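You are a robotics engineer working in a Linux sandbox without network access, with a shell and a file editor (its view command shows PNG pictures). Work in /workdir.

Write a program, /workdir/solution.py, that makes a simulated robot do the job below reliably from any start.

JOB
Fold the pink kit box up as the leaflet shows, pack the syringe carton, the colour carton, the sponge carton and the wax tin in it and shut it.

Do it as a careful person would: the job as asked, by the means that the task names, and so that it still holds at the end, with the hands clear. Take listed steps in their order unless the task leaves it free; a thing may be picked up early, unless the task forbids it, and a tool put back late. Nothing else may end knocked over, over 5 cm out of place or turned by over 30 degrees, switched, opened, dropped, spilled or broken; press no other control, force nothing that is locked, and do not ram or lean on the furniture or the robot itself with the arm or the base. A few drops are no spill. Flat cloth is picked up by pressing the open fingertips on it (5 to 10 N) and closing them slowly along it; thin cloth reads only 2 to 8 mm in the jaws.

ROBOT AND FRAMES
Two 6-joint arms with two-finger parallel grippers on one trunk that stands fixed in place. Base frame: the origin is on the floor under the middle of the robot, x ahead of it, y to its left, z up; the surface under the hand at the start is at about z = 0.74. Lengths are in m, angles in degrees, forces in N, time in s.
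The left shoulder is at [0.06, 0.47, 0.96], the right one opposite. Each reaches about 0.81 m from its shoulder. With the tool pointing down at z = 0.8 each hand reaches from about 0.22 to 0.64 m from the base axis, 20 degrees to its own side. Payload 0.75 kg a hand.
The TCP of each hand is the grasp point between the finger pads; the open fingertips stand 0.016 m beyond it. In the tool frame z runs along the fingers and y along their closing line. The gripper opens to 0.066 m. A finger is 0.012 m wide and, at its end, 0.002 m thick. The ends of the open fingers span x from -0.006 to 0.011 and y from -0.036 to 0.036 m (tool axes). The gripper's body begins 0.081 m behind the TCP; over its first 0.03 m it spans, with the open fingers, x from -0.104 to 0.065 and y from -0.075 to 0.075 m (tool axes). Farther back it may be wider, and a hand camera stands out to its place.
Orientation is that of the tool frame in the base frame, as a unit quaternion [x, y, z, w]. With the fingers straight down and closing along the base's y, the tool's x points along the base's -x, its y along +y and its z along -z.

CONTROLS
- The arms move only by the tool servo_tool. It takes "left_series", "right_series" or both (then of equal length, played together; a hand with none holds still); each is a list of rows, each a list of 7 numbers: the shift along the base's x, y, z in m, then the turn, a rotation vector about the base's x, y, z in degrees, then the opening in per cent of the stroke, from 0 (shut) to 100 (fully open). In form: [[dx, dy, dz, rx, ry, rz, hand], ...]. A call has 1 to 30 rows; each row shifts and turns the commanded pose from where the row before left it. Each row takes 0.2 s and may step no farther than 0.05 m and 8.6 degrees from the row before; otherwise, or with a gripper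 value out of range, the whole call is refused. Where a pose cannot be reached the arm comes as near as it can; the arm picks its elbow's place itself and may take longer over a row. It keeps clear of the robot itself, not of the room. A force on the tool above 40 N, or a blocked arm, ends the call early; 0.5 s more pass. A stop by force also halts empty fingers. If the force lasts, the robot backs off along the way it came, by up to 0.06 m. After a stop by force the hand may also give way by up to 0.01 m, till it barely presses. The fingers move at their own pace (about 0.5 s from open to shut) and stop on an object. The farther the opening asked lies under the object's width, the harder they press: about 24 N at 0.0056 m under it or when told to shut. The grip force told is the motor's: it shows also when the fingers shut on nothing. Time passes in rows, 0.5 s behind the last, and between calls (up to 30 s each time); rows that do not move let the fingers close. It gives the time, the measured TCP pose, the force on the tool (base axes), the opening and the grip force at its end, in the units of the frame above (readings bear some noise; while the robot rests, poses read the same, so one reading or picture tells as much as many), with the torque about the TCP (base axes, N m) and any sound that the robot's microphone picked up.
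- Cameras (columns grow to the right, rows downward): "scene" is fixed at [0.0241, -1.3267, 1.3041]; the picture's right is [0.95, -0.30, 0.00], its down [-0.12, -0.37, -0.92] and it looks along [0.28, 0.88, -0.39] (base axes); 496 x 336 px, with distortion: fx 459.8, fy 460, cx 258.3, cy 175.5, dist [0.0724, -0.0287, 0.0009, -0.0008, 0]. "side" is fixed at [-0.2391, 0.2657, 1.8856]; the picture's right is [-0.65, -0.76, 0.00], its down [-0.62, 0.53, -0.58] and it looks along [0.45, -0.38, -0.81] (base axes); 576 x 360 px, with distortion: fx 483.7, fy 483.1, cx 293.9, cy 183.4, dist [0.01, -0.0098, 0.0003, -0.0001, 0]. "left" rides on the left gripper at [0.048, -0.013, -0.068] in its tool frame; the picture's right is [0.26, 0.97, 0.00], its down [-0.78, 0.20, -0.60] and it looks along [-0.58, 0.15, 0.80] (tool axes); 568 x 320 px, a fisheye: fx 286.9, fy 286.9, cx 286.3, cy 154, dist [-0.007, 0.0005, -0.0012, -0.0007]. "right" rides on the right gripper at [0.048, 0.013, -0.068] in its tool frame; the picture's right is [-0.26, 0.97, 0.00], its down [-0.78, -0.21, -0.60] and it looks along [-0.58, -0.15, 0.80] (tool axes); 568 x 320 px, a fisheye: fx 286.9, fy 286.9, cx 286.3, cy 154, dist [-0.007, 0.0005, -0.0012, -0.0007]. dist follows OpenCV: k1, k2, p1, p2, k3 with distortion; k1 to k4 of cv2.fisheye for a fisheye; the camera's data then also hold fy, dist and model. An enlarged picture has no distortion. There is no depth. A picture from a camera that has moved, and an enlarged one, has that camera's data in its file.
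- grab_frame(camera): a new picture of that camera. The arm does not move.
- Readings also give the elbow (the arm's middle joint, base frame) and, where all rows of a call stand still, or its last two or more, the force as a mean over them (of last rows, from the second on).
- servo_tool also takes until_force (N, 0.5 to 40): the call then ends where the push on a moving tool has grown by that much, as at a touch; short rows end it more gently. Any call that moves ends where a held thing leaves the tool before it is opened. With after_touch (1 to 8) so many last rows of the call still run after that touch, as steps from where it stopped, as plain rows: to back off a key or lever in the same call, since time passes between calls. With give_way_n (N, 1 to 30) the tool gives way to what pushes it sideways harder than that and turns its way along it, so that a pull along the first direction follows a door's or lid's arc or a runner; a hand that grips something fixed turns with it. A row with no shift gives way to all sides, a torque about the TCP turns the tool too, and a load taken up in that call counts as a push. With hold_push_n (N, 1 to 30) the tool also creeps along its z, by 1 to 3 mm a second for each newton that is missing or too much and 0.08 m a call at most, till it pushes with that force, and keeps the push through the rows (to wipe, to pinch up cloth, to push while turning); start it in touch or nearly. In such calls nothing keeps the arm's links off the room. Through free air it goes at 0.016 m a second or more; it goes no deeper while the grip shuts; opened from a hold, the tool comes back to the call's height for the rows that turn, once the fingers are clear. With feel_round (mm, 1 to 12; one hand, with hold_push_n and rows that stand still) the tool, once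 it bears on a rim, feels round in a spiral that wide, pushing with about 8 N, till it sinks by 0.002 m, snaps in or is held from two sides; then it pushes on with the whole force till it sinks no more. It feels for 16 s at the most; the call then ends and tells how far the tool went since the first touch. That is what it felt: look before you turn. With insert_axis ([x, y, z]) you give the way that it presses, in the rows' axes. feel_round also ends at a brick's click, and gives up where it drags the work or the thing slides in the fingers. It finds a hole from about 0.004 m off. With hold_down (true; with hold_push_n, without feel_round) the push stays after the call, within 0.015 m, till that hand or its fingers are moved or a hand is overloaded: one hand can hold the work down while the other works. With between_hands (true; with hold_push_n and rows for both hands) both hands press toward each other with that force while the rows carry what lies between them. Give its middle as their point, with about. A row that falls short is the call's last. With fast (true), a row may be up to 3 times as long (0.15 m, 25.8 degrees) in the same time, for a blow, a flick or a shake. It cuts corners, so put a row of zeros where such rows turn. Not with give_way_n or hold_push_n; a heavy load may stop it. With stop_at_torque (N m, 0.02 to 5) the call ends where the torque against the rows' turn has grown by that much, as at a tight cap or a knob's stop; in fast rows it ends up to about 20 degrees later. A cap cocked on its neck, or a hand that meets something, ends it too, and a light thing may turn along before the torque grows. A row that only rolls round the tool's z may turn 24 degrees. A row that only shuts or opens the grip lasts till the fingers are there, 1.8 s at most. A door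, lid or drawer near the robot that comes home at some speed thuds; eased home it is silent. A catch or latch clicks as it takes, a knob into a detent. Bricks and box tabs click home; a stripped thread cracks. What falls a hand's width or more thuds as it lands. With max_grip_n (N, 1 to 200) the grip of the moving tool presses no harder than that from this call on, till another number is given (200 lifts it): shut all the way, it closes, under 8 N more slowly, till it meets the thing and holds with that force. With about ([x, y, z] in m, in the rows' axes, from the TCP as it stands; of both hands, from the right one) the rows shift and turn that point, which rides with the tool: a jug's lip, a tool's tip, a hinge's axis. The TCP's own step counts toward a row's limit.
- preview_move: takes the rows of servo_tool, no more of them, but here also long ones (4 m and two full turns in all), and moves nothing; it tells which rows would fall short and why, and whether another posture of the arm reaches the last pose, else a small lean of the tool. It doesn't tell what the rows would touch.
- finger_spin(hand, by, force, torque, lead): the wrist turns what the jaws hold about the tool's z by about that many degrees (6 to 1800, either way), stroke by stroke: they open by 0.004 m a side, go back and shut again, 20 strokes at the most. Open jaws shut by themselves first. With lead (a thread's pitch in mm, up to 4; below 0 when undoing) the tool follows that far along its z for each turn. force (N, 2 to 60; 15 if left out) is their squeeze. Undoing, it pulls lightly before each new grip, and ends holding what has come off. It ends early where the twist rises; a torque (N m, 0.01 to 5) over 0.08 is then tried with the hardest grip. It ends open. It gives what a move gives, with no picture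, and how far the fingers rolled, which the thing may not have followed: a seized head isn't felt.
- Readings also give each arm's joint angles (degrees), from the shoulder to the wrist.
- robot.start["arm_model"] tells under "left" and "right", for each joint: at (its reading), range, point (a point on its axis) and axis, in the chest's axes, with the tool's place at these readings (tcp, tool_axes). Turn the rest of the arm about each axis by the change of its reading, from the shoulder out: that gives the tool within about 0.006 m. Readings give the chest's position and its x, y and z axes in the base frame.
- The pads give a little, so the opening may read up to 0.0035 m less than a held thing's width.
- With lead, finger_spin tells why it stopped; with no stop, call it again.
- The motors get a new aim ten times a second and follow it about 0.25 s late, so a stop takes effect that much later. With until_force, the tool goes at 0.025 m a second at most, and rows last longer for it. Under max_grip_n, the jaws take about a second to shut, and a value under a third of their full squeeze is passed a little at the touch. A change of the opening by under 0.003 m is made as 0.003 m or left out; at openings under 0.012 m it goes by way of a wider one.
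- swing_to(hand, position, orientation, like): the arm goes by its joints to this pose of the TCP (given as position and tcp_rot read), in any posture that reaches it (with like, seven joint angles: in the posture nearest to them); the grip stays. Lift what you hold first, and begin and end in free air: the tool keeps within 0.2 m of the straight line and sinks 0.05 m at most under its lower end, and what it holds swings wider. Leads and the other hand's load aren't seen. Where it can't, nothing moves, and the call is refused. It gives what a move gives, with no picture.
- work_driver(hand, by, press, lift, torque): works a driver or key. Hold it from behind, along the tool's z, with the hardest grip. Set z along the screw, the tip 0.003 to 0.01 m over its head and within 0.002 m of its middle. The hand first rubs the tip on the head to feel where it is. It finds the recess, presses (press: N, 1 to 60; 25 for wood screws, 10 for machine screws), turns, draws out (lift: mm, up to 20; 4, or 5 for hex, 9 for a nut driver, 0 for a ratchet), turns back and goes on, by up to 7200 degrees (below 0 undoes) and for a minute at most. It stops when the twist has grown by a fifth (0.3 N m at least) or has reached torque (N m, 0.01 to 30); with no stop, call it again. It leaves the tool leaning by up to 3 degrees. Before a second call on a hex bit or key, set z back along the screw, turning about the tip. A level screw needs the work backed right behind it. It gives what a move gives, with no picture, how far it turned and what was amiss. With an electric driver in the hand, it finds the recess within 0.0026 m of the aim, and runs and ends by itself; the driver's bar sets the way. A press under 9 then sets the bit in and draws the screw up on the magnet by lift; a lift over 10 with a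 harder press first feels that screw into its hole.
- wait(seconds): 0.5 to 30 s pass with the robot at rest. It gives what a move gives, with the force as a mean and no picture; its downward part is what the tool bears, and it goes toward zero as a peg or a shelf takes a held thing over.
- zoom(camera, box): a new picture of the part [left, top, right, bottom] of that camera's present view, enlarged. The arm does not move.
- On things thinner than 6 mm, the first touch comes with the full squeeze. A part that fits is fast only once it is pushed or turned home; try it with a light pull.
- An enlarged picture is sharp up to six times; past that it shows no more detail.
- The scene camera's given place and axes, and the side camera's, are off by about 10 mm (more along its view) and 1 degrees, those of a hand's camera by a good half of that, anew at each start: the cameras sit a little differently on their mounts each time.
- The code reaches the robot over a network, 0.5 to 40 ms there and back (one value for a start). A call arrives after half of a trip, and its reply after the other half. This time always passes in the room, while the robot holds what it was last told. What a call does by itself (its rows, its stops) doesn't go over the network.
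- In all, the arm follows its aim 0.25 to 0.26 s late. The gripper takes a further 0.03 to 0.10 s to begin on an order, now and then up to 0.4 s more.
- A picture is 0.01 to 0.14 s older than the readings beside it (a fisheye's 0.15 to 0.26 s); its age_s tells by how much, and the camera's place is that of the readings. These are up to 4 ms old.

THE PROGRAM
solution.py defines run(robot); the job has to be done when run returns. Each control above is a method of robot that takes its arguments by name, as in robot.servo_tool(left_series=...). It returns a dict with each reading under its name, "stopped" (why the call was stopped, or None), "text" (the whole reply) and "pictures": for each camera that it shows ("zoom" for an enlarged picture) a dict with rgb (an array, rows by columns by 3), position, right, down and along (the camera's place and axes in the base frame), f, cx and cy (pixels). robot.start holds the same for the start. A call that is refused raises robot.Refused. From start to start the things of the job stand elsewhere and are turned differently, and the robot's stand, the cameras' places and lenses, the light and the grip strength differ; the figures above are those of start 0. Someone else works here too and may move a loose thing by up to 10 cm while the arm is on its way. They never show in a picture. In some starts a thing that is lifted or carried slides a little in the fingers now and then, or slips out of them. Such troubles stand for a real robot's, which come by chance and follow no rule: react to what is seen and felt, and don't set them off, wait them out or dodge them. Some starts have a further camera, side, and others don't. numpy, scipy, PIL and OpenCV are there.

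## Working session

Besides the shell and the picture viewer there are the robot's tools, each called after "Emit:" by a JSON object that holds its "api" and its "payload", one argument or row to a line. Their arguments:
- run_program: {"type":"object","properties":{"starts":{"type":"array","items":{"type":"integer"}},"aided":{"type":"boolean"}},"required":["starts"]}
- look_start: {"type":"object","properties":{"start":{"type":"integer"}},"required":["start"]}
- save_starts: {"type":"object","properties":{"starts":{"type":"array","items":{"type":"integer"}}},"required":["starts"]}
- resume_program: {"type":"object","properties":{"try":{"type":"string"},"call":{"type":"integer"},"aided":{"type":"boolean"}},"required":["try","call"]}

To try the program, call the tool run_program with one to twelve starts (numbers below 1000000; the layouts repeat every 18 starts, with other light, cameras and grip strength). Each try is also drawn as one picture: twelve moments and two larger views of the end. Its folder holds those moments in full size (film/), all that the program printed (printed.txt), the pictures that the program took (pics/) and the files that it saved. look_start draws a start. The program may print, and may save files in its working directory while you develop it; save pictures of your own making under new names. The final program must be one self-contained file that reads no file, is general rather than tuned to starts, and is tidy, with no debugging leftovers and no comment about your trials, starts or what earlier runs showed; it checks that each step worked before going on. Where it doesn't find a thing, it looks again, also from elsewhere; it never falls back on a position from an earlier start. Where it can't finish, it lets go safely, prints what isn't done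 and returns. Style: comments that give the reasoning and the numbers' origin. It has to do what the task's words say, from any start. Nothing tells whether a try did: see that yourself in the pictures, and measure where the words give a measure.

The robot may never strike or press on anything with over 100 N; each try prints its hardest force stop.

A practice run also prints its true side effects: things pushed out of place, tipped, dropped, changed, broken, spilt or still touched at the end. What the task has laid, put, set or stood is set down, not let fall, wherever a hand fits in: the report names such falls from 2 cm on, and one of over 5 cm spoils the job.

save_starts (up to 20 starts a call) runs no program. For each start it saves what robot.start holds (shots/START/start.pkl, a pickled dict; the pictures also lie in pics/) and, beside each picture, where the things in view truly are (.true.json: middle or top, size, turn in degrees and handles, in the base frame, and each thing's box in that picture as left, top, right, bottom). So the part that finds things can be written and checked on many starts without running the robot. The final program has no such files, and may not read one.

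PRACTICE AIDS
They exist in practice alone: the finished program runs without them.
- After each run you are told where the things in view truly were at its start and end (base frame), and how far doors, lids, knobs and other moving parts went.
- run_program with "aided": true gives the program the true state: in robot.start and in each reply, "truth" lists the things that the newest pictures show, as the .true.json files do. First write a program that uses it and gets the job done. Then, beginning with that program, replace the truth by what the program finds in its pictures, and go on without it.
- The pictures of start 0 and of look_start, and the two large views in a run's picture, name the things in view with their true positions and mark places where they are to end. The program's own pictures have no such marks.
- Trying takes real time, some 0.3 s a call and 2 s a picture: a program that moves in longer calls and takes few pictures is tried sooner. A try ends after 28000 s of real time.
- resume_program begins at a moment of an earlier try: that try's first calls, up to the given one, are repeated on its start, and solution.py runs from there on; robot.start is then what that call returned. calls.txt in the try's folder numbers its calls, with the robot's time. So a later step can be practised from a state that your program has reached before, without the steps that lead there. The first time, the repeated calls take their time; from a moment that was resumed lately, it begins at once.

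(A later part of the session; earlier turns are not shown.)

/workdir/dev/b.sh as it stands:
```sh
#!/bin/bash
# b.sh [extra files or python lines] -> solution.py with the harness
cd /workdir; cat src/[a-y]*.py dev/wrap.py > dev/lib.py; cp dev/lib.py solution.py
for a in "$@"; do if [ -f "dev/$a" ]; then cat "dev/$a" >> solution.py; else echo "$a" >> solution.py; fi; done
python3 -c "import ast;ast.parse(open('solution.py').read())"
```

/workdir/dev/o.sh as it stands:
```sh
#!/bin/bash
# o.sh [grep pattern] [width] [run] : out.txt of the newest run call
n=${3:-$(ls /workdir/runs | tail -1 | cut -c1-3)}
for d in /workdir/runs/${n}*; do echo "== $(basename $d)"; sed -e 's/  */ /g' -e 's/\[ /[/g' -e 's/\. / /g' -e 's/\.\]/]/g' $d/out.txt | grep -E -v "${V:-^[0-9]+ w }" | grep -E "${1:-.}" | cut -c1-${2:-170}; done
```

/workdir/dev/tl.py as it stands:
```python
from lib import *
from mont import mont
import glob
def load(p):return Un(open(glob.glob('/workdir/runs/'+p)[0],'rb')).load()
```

```bash
cd /workdir && wc -l src/*.py dev/wrap.py dev/tl.py dev/b.sh dev/o.sh && cat src/a_geometry.py src/b_blank.py
```

```text
   139 src/a_geometry.py
   147 src/b_blank.py
   270 src/c_vision.py
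   170 src/d_things.py
   269 src/e_arm.py
   154 src/f_bench.py
   292 src/g_mover.py
   383 src/h_fold.py
    13 src/j_job.py
   108 dev/wrap.py
     4 dev/tl.py
     5 dev/b.sh
     4 dev/o.sh
  1958 total
"""Folds the pink kit box as its leaflet shows, packs the four things in it and shuts it.

Lengths are in mm, angles in degrees, forces in N. The world frame is the base frame with z = 0 on
the table top. The box frame has its origin under the middle of the box's base, u across the box
away from the robot, v toward the front wall (the robot's left) and z up.

The arms are read several degrees wrong, so the program first calibrates them on the flat blank,
whose outline is known, and from then on follows the box and every crease with the hand cameras.
"""
import itertools
from functools import cached_property

import cv2
import numpy as np
from scipy.ndimage import map_coordinates
from scipy.optimize import least_squares
from scipy.spatial.transform import Rotation

X, Y, Z = np.eye(3)
inv, norm = np.linalg.inv, np.linalg.norm
TABLE = 740.0  # height of the table top in the base frame, from the task


class Trouble(Exception):
    """A step did not work out. It is tried again from what the cameras then show."""


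# ---------------------------------------------------------------------------------------- geometry

def unit(deg):
    return np.stack([np.cos(np.radians(deg)), np.sin(np.radians(deg))], -1)


def heading(v):
    return np.degrees(np.arctan2(v[..., 1], v[..., 0]))


def wrap(deg, period=360):
    return (deg + period / 2) % period - period / 2


def rot(axis, deg):
    """Rotation about an axis; deg may be an array."""
    v = np.multiply.outer(np.radians(deg), axis)
    return Rotation.from_rotvec(v.reshape(-1, 3)).as_matrix().reshape(v.shape[:-1] + (3, 3))


def frame(R=np.eye(3), p=(0, 0, 0)):
    p = np.asarray(p, float)
    M = np.zeros(np.broadcast_shapes(R.shape[:-2], p.shape[:-1]) + (4, 4))
    M[..., :3, :3], M[..., :3, 3], M[..., 3, 3] = R, p, 1
    return M


def shift(x, y, z):
    return frame(p=(x, y, z))


def planar(x, y, yaw):
    return frame(rot(Z, yaw), np.stack([x, y, np.zeros_like(x)], -1))


def apply(M, P):
    return np.einsum('...ij,...j->...i', M[..., :3, :3], np.asarray(P, float)) + M[..., :3, 3]


def twist(x):
    return frame(Rotation.from_rotvec(x[3:6], degrees=True).as_matrix(), x[:3])


def untwist(M):
    return np.r_[M[:3, 3], Rotation.from_matrix(M[:3, :3]).as_rotvec(degrees=True)]


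def grid(*axes):
    return np.stack(np.meshgrid(*axes, indexing='ij'), -1)


# -------------------------------------------------------------------------------------- kinematics

# Joint axes and link offsets as in robot.start['arm_model']; the last link ends at the TCP.
SHOULDER = {'left': np.array([60.0, 470, 220]), 'right': np.array([60.0, -470, 220])}
CHAIN = ((Z, (0, 0, 0)), (Y, (0, 0, 0)), (Y, (59.6, 0, 300)),
         (Z, (0, 0, 200)), (Y, (0, 0, 100)), (Z, (0, 0, 199.7)))
DOWN = np.diag([-1.0, 1, -1])   # fingers straight down, closing along y
TIP = np.array([3.6, 0, 16])    # middle of the fingers' ends in the tool frame
OPEN = 66.0


def links(side, q):
    M, out = frame(p=SHOULDER[side]), []
    for (axis, offset), angle in zip(CHAIN, np.moveaxis(q, -1, 0)):
        M = M @ frame(rot(axis, angle), offset)
        out.append(M)
    return out


def forward(side, q):
    return links(side, q)[-1]


def wrist(side, M):
    """The wrist's centre, from the shoulder."""
    return apply(M, (0, 0, -199.7)) - SHOULDER[side]


def joints(side, M):
    """Elbow-up inverse kinematics of one pose or many; out of reach, the arm is stretched."""
    w = wrist(side, M)
    upper, crook = np.hypot(59.6, 300), np.arctan2(59.6, 300)
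    bend = np.arccos(np.clip(((w * w).sum(-1) - upper ** 2 - 300 ** 2) / (600 * upper), -1, 1))
    dip = (np.arctan2(norm(w[..., :2], axis=-1), w[..., 2])
           - np.arctan2(300 * np.sin(bend), upper + 300 * np.cos(bend)))
    q0, q1, q2 = heading(w), np.degrees(dip - crook), np.degrees(bend + crook)
    W = np.swapaxes(rot(Z, q0) @ rot(Y, q1 + q2), -1, -2) @ M[..., :3, :3]
    return np.stack([q0, q1, q2, heading(W[..., :, 2]),
                     np.degrees(np.arccos(np.clip(W[..., 2, 2], -1, 1))),
                     heading(W[..., 2, :] * (-1, 1, 0))], -1)


def torques(side, q, point, force):
    """Joint torques (N m) that exert a force at a point of the tool."""
    chain = links(side, q)
    at = apply(chain[-1], point)
    return np.stack([(np.cross(at - M[..., :3, 3], force) * (M[..., :3, :3] @ axis)).sum(-1)
                     for M, (axis, _) in zip(chain, CHAIN)], -1) / 1000


def hand(tip, yaw=0, lean=0, toward=0, finger=0, width=0):
    """Tool pose with its fingertips at `tip`.

    At yaw 0 the jaws close along y and the camera looks along x. The hand leans by `lean` toward
    the heading `toward`. With finger = +-1, `tip` is the inner edge of the finger on the tool's
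    +-y side, the jaws being `width` apart.
    """
    R = rot((*unit(toward + 90), 0), lean) @ rot(Z, yaw) @ DOWN
    return frame(R, np.asarray(tip, float) - R @ (TIP + Y * finger * width / 2))


# --------------------------------------------------------------------------------------- the blank

CARD = 3.0  # thickness; the creases hinge at half of it


def _mirrored(points):
    points = np.array(points, float)
    return np.r_[points, (points * (-1, 1))[::-1]]


def _panels():
    """name -> (parent, point on its crease, direction away from the parent, outline).

    The numbers are the die-cut shape of the kit box, measured on pictures of the flat blank.
    """
    panels = {
        'base': (None, None, None, _mirrored([(91.6, 76.6), (91.6, -76.6)])),
        'front wall': ('base', (0, 76.6), (0, 1), _mirrored([(92.7, 123.7), (92.7, 81.5), (91.6, 76.6)])),
        'wall top': ('front wall', (0, 123.7), (0, 1), _mirrored([(88.3, 130.4), (88.7, 123.7)])),
        'inner wall': ('wall top', (0, 130.4), (0, 1), _mirrored(
            [(33, 174.4), (34.5, 177.4), (65.9, 177.4), (67.3, 174.4), (85.4, 174.4), (88.3, 130.4)])),
        'back wall': ('base', (0, -76.6), (0, -1), _mirrored([(91.6, -76.6), (91.6, -123.6)])),
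        'lid': ('back wall', (0, -123.6), (0, -1), _mirrored([(87.9, -123.6), (87.9, -266.9)])),
        'flap': ('lid', (0, -266.9), (0, -1), _mirrored([(82.3, -266.9), (70.9, -304.4)]))}
    for end, s in (('far ', 1), ('near ', -1)):
        for name, parent, at, away, outline in (
                ('side', 'base', (91.6, 0), (1, 0),
                 [(91.6, 73.3), (138.3, 73.3), (138.3, -73.3), (91.6, -73.3)]),
                ('front ear', end + 'side', (115, 73.3), (0, 1),
                 [(94.6, 73.3), (94.6, 132.3), (126.2, 132.3), (136.4, 112.5), (136.4, 73.3)]),
                ('back ear', end + 'side', (115, -73.3), (0, -1),
                 [(94.6, -73.3), (94.6, -126.6), (126.7, -126.6), (136.5, -106.4), (136.5, -73.3)]),
                ('wing', 'lid', (87, -195), (1, 0),
                 [(87.9, -128.8), (95, -130.4), (103.9, -136.3), (114.9, -149.8), (126.4, -171.3),
                  (126.4, -243.8), (87.9, -258.9)])):
            panels[end + name] = (parent, *(np.array(a, float) * (s, 1) for a in (at, away, outline)))
    return panels


PANELS = _panels()
NAMES = list(PANELS)    # parents come before their children; angles are arrays in this order
INDEX = {name: i for i, name in enumerate(NAMES)}
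PARENT = np.array([0] + [INDEX[PANELS[n][0]] for n in NAMES[1:]])
PIVOT = np.array([(0, 0, 0)] + [(*PANELS[n][1], CARD / 2) for n in NAMES[1:]])
AWAY = np.array([(0, 0, 0)] + [(*PANELS[n][2], 0) for n in NAMES[1:]], float)
AXIS = np.cross(AWAY, Z)
CORNERS = [np.c_[PANELS[n][3], np.full(len(PANELS[n][3]), CARD / 2)] for n in NAMES]
# CARRIES[i, j]: folding crease i moves panel j.
CARRIES = np.linalg.matrix_power(np.eye(len(NAMES)) + np.eye(len(NAMES))[:, PARENT], 3) > 0
CARRIES[0] = False


def _flat_map():
    """Which panel covers each quarter millimetre of the flat blank (-1: none)."""
    cover = np.full((1300, 2200), -1, np.int8)
    for i, corners in enumerate(CORNERS):
        cv2.fillPoly(cover, [np.round((corners[:, 1::-1] + (330, 160)) * 4).astype(np.int32)], i)
    return cover


FLAT = _flat_map()


def panel_at(P):
    i = np.clip(np.round((P[..., :2] + (160, 330)) * 4), 0, np.array(FLAT.shape) - 1).astype(int)
    return FLAT[i[..., 0], i[..., 1]]


def _rim_samples():
    """Points every 3 mm round each panel: panel, place, outward normal, and the panel beyond."""
    rows = []
    for i, corners in enumerate(CORNERS):
        after = np.roll(corners, -1, 0)
        sense = np.sign(np.cross(corners, after)[:, 2].sum())
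        for a, b in zip(corners, after):
            count = int(norm(b - a) / 3)
            out = sense * np.cross(b - a, Z) / norm(b - a)
            rows += [(i, *(a + (b - a) * (k + 0.5) / count), *out) for k in range(count)]
    rows = np.array(rows)
    return rows[:, 0].astype(int), rows[:, 1:4], rows[:, 4:], panel_at(rows[:, 1:4] + 0.7 * rows[:, 4:])


RIM_PANEL, RIM_POINT, RIM_OUT, RIM_BEYOND = _rim_samples()
RIM_FOLD = (RIM_BEYOND == PARENT[RIM_PANEL]) & (RIM_PANEL > 0)
RIM_CUT = ~RIM_FOLD & ((RIM_BEYOND <= 0) | (PARENT[RIM_BEYOND] != RIM_PANEL))


def panel_frames(angles):
    """For each panel, the motion that takes it from the flat blank to its folded place."""
    R = Rotation.from_rotvec(AXIS * np.asarray(angles)[:, None], degrees=True).as_matrix()
    F = frame(R, PIVOT - np.einsum('nij,nj->ni', R, PIVOT))
    for i in range(1, len(NAMES)):
        F[i] = F[PARENT[i]] @ F[i]
    return F


def first_hit(F, eye, P):
    """Where the rays from the eye through P first meet a face of card: 1 at P, inf for never."""
    G = inv(F)
    e, d = apply(G, eye)[:, None], (P - eye) @ np.swapaxes(G[:, :3, :3], 1, 2)
    nearest = np.full(len(P), np.inf)
    for face in (0, CARD):
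        t = (face - e[..., 2]) / np.where(d[..., 2] == 0, 1e-9, d[..., 2])
        met = (t > 0) & (panel_at(e + d * t[..., None]) == np.arange(len(F))[:, None])
        nearest = np.minimum(nearest, np.where(met, t, np.inf).min(0))
    return nearest


def pink_edges(angles, eye):
    """The places where, seen from the eye, pink should border on something that is not pink.

    These are the outline against the table and both borders of the cut edges, which are black and
    white. Returns the panel, place, direction along the edge and direction from pink to not pink.
    """
    F = panel_frames(angles)
    R = F[RIM_PANEL, :3, :3]
    P, out, up = apply(F[RIM_PANEL], RIM_POINT), np.einsum('nij,nj->ni', R, RIM_OUT), R[:, :, 2]
    along = np.cross(up, out)
    distance = norm(eye - P, axis=1, keepdims=True)
    sight = (eye - P) / distance
    tilt = (sight * up).sum(1)
    face = up * np.sign(tilt)[:, None]
    across = np.cross(along, sight)
    across /= norm(across, axis=1, keepdims=True)
    across *= np.sign((across * out).sum(1))[:, None]
    pixel = distance / 290
    cut_shows = CARD * (sight * out).sum(1) > 1.3 * pixel[:, 0]
    # A crease is part of the outline where both its panels lie to one side of the line of sight.
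    parent_way = np.einsum('nij,nj->ni', F[PARENT[RIM_PANEL], :3, :3], RIM_OUT)
    silhouette = RIM_FOLD & ((across * parent_way).sum(1) < -0.05) & (abs(tilt) > 0.05)
    found = []
    for use, place, sense, backed in (
            (RIM_CUT & (abs(tilt) > 0.12) & ~cut_shows, P + face * CARD / 2, 1, False),
            (RIM_CUT & (abs(tilt) > 0.12) & cut_shows, P + face * CARD / 2, 1, None),
            (RIM_CUT & (abs(tilt) <= 0.12) & cut_shows, P + face * CARD / 2, 1, 'face'),
            (RIM_CUT & cut_shows, P - face * CARD / 2, -1, True),
            (silhouette, P + across * CARD / 2, 1, False)):
        i = np.flatnonzero(use)
        keep = first_hit(F, eye, place[i]) > 1 - 4 / distance[i, 0]
        if backed is not None:
            beside = across[i] * pixel[i] * (-2.5 if backed == 'face' else 2.5)
            keep &= np.isfinite(first_hit(F, eye, place[i] + beside)) == bool(backed)
        i = i[keep]
        found.append((RIM_PANEL[i], place[i], along[i], sense * across[i]))
    return tuple(np.concatenate(part) for part in zip(*found))
```

```bash
cd /workdir && cat src/c_vision.py
```

```text
# ---------------------------------------------------------------------------------------- pictures

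class View:
    """A picture of a hand's fisheye camera, with the arm's readings at that moment."""

    def __init__(self, picture, arm):
        self.arm, self.q, self.width = arm, arm.q, arm.width
        self.rgb = picture['rgb']
        self.f = np.array([picture['f'], picture.get('fy', picture['f'])])
        self.centre = np.array([picture['cx'], picture['cy']])
        self.lens = np.r_[picture['dist'][3::-1], 1]
        self.size = np.array(self.rgb.shape[1::-1])
        self.smooth = cv2.GaussianBlur(self.rgb.astype(np.float32), (0, 0), 0.8)
        # Red minus green is high on the card, lit or shaded, and about 0 on all else near it.
        self.pink = self.smooth[..., 0] - self.smooth[..., 1]

    @property
    def pose(self):
        """The camera in the world, by the arm's present calibration."""
        return forward(self.arm.side, self.q + self.arm.offset) @ self.arm.mount

    def project(self, P):
        """Pixels of points given in the camera's frame."""
        r = norm(P[..., :2], axis=-1) + 1e-9
        angle = np.minimum(np.arctan2(r, P[..., 2]), 1.5)
        return P[..., :2] * (angle * np.polyval(self.lens, angle ** 2) / r)[..., None] * self.f + self.centre

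    def rays(self, pixels):
        """Directions of pixels in the world."""
        p = (pixels - self.centre) / self.f
        angle = r = norm(p, axis=-1, keepdims=True) + 1e-9
        for _ in range(5):
            angle = r / np.polyval(self.lens, angle ** 2)
        return np.concatenate([p / r * np.sin(angle), np.cos(angle)], -1) @ self.pose[:3, :3].T

    @cached_property
    def blind(self):
        """The hand's own fingers, by their shape, and whatever else is black and broad."""
        mask = cv2.morphologyEx(np.uint8(self.smooth.max(2) < 50), cv2.MORPH_OPEN, np.ones((7, 7)))
        to_camera = inv(self.arm.mount)
        for s in (-1, 1):
            # Sections of a finger: height above its end, and its extent along the tool's x.
            sections = np.array([[(x, s * (self.width / 2 + y), 16 - h)
                                  for x in xs for y in (0, 2.1 + 0.44 * min(h, 58))]
                                 for h, *xs in ((0, 8.5, -1.35), (40, 17, -16), (52, 28, -20),
                                                (62, 30, -24), (80, 24, -26))])
            for a, b in zip(sections, sections[1:]):
                for k in (0, 0.25, 0.5, 0.75):
                    piece = self.project(apply(to_camera, np.r_[a + (b - a) * k, a + (b - a) * (k + 0.25)]))
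                    cv2.fillConvexPoly(mask, cv2.convexHull(piece.astype(np.int32)), 1)
        mask = cv2.dilate(mask, np.ones((9, 9)))
        mask[:3] = mask[-3:] = mask[:, :3] = mask[:, -3:] = 1
        return mask > 0

    def hidden(self, pixels):
        i = np.clip(np.round(pixels), 0, self.size - 1).astype(int)
        return self.blind[i[..., 1], i[..., 0]]

    def colours_at(self, P):
        """The colours at points of the world (an array of rows), and where they are not seen."""
        pixels = self.project(apply(inv(self.pose), P)).astype(np.float32)
        return cv2.remap(self.smooth, pixels, None, cv2.INTER_LINEAR), self.hidden(pixels)

    def edge_normals(self, C, P, along, across):
        """Pixels and normals of model edges, and how many pixels a shift of 1 mm moves them."""
        pixels = self.project(apply(C, P))
        J = np.stack([self.project(apply(C, P + 0.1 * e)) - pixels for e in (X, Y, Z)], -1) * 10
        normals = np.einsum('nij,nj->ni', J, along)[:, ::-1] * (1, -1)
        normals /= norm(normals, axis=1, keepdims=True) + 1e-9
        gain = np.einsum('ni,nij->nj', normals, J)
        sense = np.sign((gain * across).sum(1))[:, None]
        return pixels, normals * sense, gain * sense


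def find_steps(channel, pixels, normals, reach):
    """Offset (px) and height of the best downward step of a channel along each normal."""
    span = np.ceil(np.max(reach, initial=1)) + 1.5
    k = np.arange(-span, span + 0.1, 0.5)
    at = pixels[:, None] + normals[:, None] * k[:, None]
    profile = map_coordinates(channel, [at[..., 1], at[..., 0]], order=1, mode='nearest')
    fall, k = profile[:, :-4] - profile[:, 4:], k[2:-2]
    near = k / np.reshape(reach, (-1, 1))
    j = (fall * np.exp(-0.5 * near ** 2) * (abs(near) <= 1))[:, 1:-1].argmax(1) + 1
    a, b, c = (fall[np.arange(len(j)), j + d] for d in (-1, 0, 1))
    return k[j] + 0.25 * np.clip((a - c) / np.minimum(a - 2 * b + c, -1e-6), -2, 2), b


def robust_step(A, offsets, weights, x, sigma, scale):
    """Gauss-Newton step of x (prior 0 +- sigma) that explains the offsets, outliers apart."""
    step = np.zeros(len(x))
    for widen in (4, 2, 1, 1):
        w = weights / (1 + ((offsets - A @ step) / (scale * widen)) ** 2)
        information = A.T @ (A * w[:, None])
        step = np.linalg.solve(information + np.diag(sigma ** -2.0), A.T @ (w * offsets) - x / sigma ** 2)
    return step, information


def remount(mount, x):
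    """The camera's pose on the hand if the hand seems moved by x (shifts, turns about the lens)."""
    lens = frame(p=mount[:3, 3])
    return lens @ inv(twist(x)) @ inv(lens) @ mount


def fit_mount(views):
    """The camera's true place on the hand, from the outline of the open fingers in its pictures.

    Returns the pose in the tool frame and the information matrix of that fit.
    """
    view, model = views[0], []
    dark = -np.mean([v.smooth.mean(2) for v in views], 0)
    for s in (-1, 1):
        # A finger's end, and the two long edges that bound it as the camera sees it.
        a, b = np.array([(8.5, s * view.width / 2, 16), (-1.35, s * view.width / 2, 16)])
        for start, way, length, out in ((a + (0, s * 2.1, 0), (0.2, s * 0.44, -1), 25, (0, s, 0.3)),
                                        (a - 0.7 * X, -X, 8, Z), (b, (-0.36, s * 0.1, -1), 35, -X)):
            model += [(start + np.multiply(way, k), way, out) for k in np.linspace(1, length, 12)]
    P, along, across = np.swapaxes(np.array(model, float), 0, 1)
    x, sigma = np.zeros(6), np.array([5, 5, 5, 1.0, 1, 1])
    lever = P - view.arm.mount[:3, 3]
    for reach in (30, 20, 14, 10, 5, 3, 3):
        mount = remount(view.arm.mount, x)
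        pixels, normals, gain = view.edge_normals(inv(mount), P, along, across)
        offsets, height = find_steps(dark, pixels, normals, reach)
        A = np.c_[gain, np.radians(np.cross(lever, gain))]
        step, information = robust_step(A, offsets, (height > 15) * 4.0, x, sigma, reach / 8)
        x += step
    if (abs(offsets) < 1).sum() < 0.6 * len(P):
        raise Trouble('the %s hand does not make out its fingers' % view.arm.side)
    return mount, information + np.diag(sigma ** -2.0)


# ------------------------------------------------------------------------------- following the box

LEAST_STEP = 8  # of red minus green over 2 px; the card's edges give 15 to 35, the grain 2 or 3


class Fit:
    """The folded model fitted to the pink edges in one picture.

    `sigma` tells how far the box's pose (shifts, turns) and each crease may be from the guess.
    Panels that `skip` marks are left out.
    """

    def __init__(self, view, pose, angles, sigma, skip=None):
        x, to_camera = np.zeros(len(sigma)), inv(view.pose)
        for widest in (24, 16, 10, 6, 4, 3, 3):
            C = to_camera @ pose @ twist(x[:6])
            F = panel_frames(angles + x[6:])
            panel, P, along, across = pink_edges(angles + x[6:], inv(C)[:3, 3])
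            pixels, normals, gain = view.edge_normals(C, P, along, across)
            use = ~view.hidden(pixels) & (True if skip is None else ~skip[panel])
            panel, P, pixels, normals, gain = (a[use] for a in (panel, P, pixels, normals, gain))
            swing = np.cross(np.einsum('nij,nj->ni', F[:, :3, :3], AXIS), P[:, None] - apply(F, PIVOT))
            A = np.c_[gain, np.radians(np.cross(P, gain)),
                      np.radians((swing * gain[:, None]).sum(2)) * CARRIES[:, panel].T]
            reach = np.minimum(2.5 + 2.5 * norm(A * sigma, axis=1), widest)
            offsets, height = find_steps(view.pink, pixels, normals, reach)
            seen = (height > LEAST_STEP) & ~view.hidden(pixels + normals * offsets[:, None])
            # The model is good to about 0.5 mm, so near edges count for no more than far ones.
            noise = np.hypot(0.7, 0.5 * norm(gain, axis=1))
            step, self.information = robust_step(A, offsets, seen / noise ** 2, x, sigma, noise * reach / 5)
            x += step
        self.pose, self.angles = pose @ twist(x[:6]), angles + x[6:]
        self.sigma = np.sqrt(np.diag(inv(self.information + np.diag(sigma ** -2.0))))
        self.expected = np.bincount(panel, minlength=len(NAMES))
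        self.found = np.bincount(panel, seen & (abs(offsets - A @ step) < 1.3 * noise), len(NAMES))
        self.share = self.found.sum() / (self.expected.sum() + 20)


def scan_crease(view, pose, angles, i, choices, skip):
    """How well each of the angles in `choices` for crease i accounts for the edges in the picture."""
    C, angles, scores = inv(view.pose) @ pose, angles.copy(), []
    for angles[i] in choices:
        panel, P, along, across = pink_edges(angles, inv(C)[:3, 3])
        pixels, normals, gain = view.edge_normals(C, P, along, across)
        use = ~view.hidden(pixels) & ~skip[panel]
        _, height = find_steps(view.pink, pixels[use], normals[use], 1 + norm(gain[use], axis=1))
        scores.append((np.clip(height / LEAST_STEP - 0.5, 0, 1) - 0.4).sum())
    return np.array(scores)


def pinkness(colours):
    """1 for the card, -1 for the grey table, the wooden floor and white paper."""
    return np.clip(((colours[..., 0] - colours[..., 1]) / (colours.sum(-1) + 30) - 0.07) / 0.02, -1, 1)


def search_box(views, angles, guess, shifts, turns):
    """The pose near a guess at which the box's silhouette best covers the pink on the table."""
    cell, half = 4, 100
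    reach = half + shifts // cell
    k = np.arange(-reach, reach + 1) * cell
    floor = apply(guess, grid(k, k, [0])[:, :, 0])
    turns = np.arange(-turns, turns + 1, 3)
    score = np.zeros((len(turns),) + (2 * (reach - half) + 1,) * 2)
    for view in views:
        colours, hidden = view.colours_at(floor)
        evidence = np.float32(pinkness(colours) * ~hidden)
        eye = apply(inv(guess), view.pose[:3, 3])
        for layer, turn in zip(score, turns):
            shape = np.zeros((2 * half + 1,) * 2, np.float32)
            for M, corners in zip(frame(rot(Z, turn)) @ panel_frames(angles), CORNERS):
                P = apply(M, corners)
                P = eye + (P - eye) * (eye[2] / np.maximum(eye[2] - P[:, 2:], 20))
                cv2.fillPoly(shape, [np.round(P[:, 1::-1] / cell + half).astype(np.int32)], 1)
            # Only a band along the silhouette counts: a wide pink surface then scores nothing.
            band = np.ones((13, 13))
            layer += cv2.matchTemplate(evidence, 2 * shape - cv2.dilate(shape, band) - cv2.erode(shape, band),
                                       cv2.TM_CCORR)
    t, i, j = np.unravel_index(score.argmax(), score.shape)
    return guess @ planar(k[half + i], k[half + j], turns[t])


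class Box:
    """What is known of the box: its pose on the table and its creases' angles, with their doubts."""

    def __init__(self):
        self.pose = None
        self.angles = np.zeros(len(NAMES))
        self.doubt = np.full(len(NAMES), 0.3)

    def __getitem__(self, name):
        return self.angles[INDEX[name]]

    def expect(self, name, angle, doubt):
        """Notes the angle that a move should have left at a crease."""
        self.angles[INDEX[name]], self.doubt[INDEX[name]] = angle, doubt

    def points(self, name, P):
        """Where points of the flat blank's panel are now, in the box frame."""
        return apply(panel_frames(self.angles)[INDEX[name]], P)

    @property
    def corners(self):
        """All corners of all panels as they stand, in the box frame."""
        return np.concatenate([apply(M, P) for M, P in zip(panel_frames(self.angles), CORNERS)])

    @property
    def top(self):
        return self.corners[:, 2].max() + CARD

    def update(self, view):
        """Corrects the pose and the angles by a picture. Tells whether the box was made out."""
        angles, doubt = self.angles.copy(), np.maximum(self.doubt, 0.3 + 0.02 * abs(self.angles))
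        loose = doubt > 4
        skip = CARRIES[loose].any(0)
        # The box may have slid; the height and tilts only take up the camera's small errors.
        sigma = np.r_[8, 8, 0.7, 0.25, 0.25, 2.5, np.minimum(doubt, 4)]
        fit = Fit(view, self.pose, angles, sigma, skip)
        if fit.share < 0.7:
            again = Fit(view, search_box([view], angles, self.pose, 120, 30), angles, sigma, skip)
            if again.share > fit.share + 0.1:
                fit = again
        if loose.any():
            guess, angles = angles, fit.angles.copy()
            for i in np.flatnonzero(loose):
                loose[i] = False
                choices = guess[i] + np.arange(-3 * doubt[i], 3 * doubt[i] + 1, 2)
                scores = scan_crease(view, fit.pose, angles, i, choices, CARRIES[loose].any(0))
                angles[i] = choices[np.argmax(scores - ((choices - guess[i]) / doubt[i]) ** 2)]
            fit = Fit(view, fit.pose, angles, np.r_[2, 2, sigma[2:5], 0.7, sigma[6:]])
        self.fit = fit
        if fit.share < 0.55:
            return False
        self.pose = planar(*fit.pose[:2, 3], heading(fit.pose[:, 0]))
        settled = fit.sigma[6:] < 0.6 * sigma[6:]
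        settled &= CARRIES @ fit.found > 0.5 * (CARRIES @ fit.expected)
        self.angles[settled], self.doubt[settled] = fit.angles[settled], fit.sigma[6:][settled]
        return True
```

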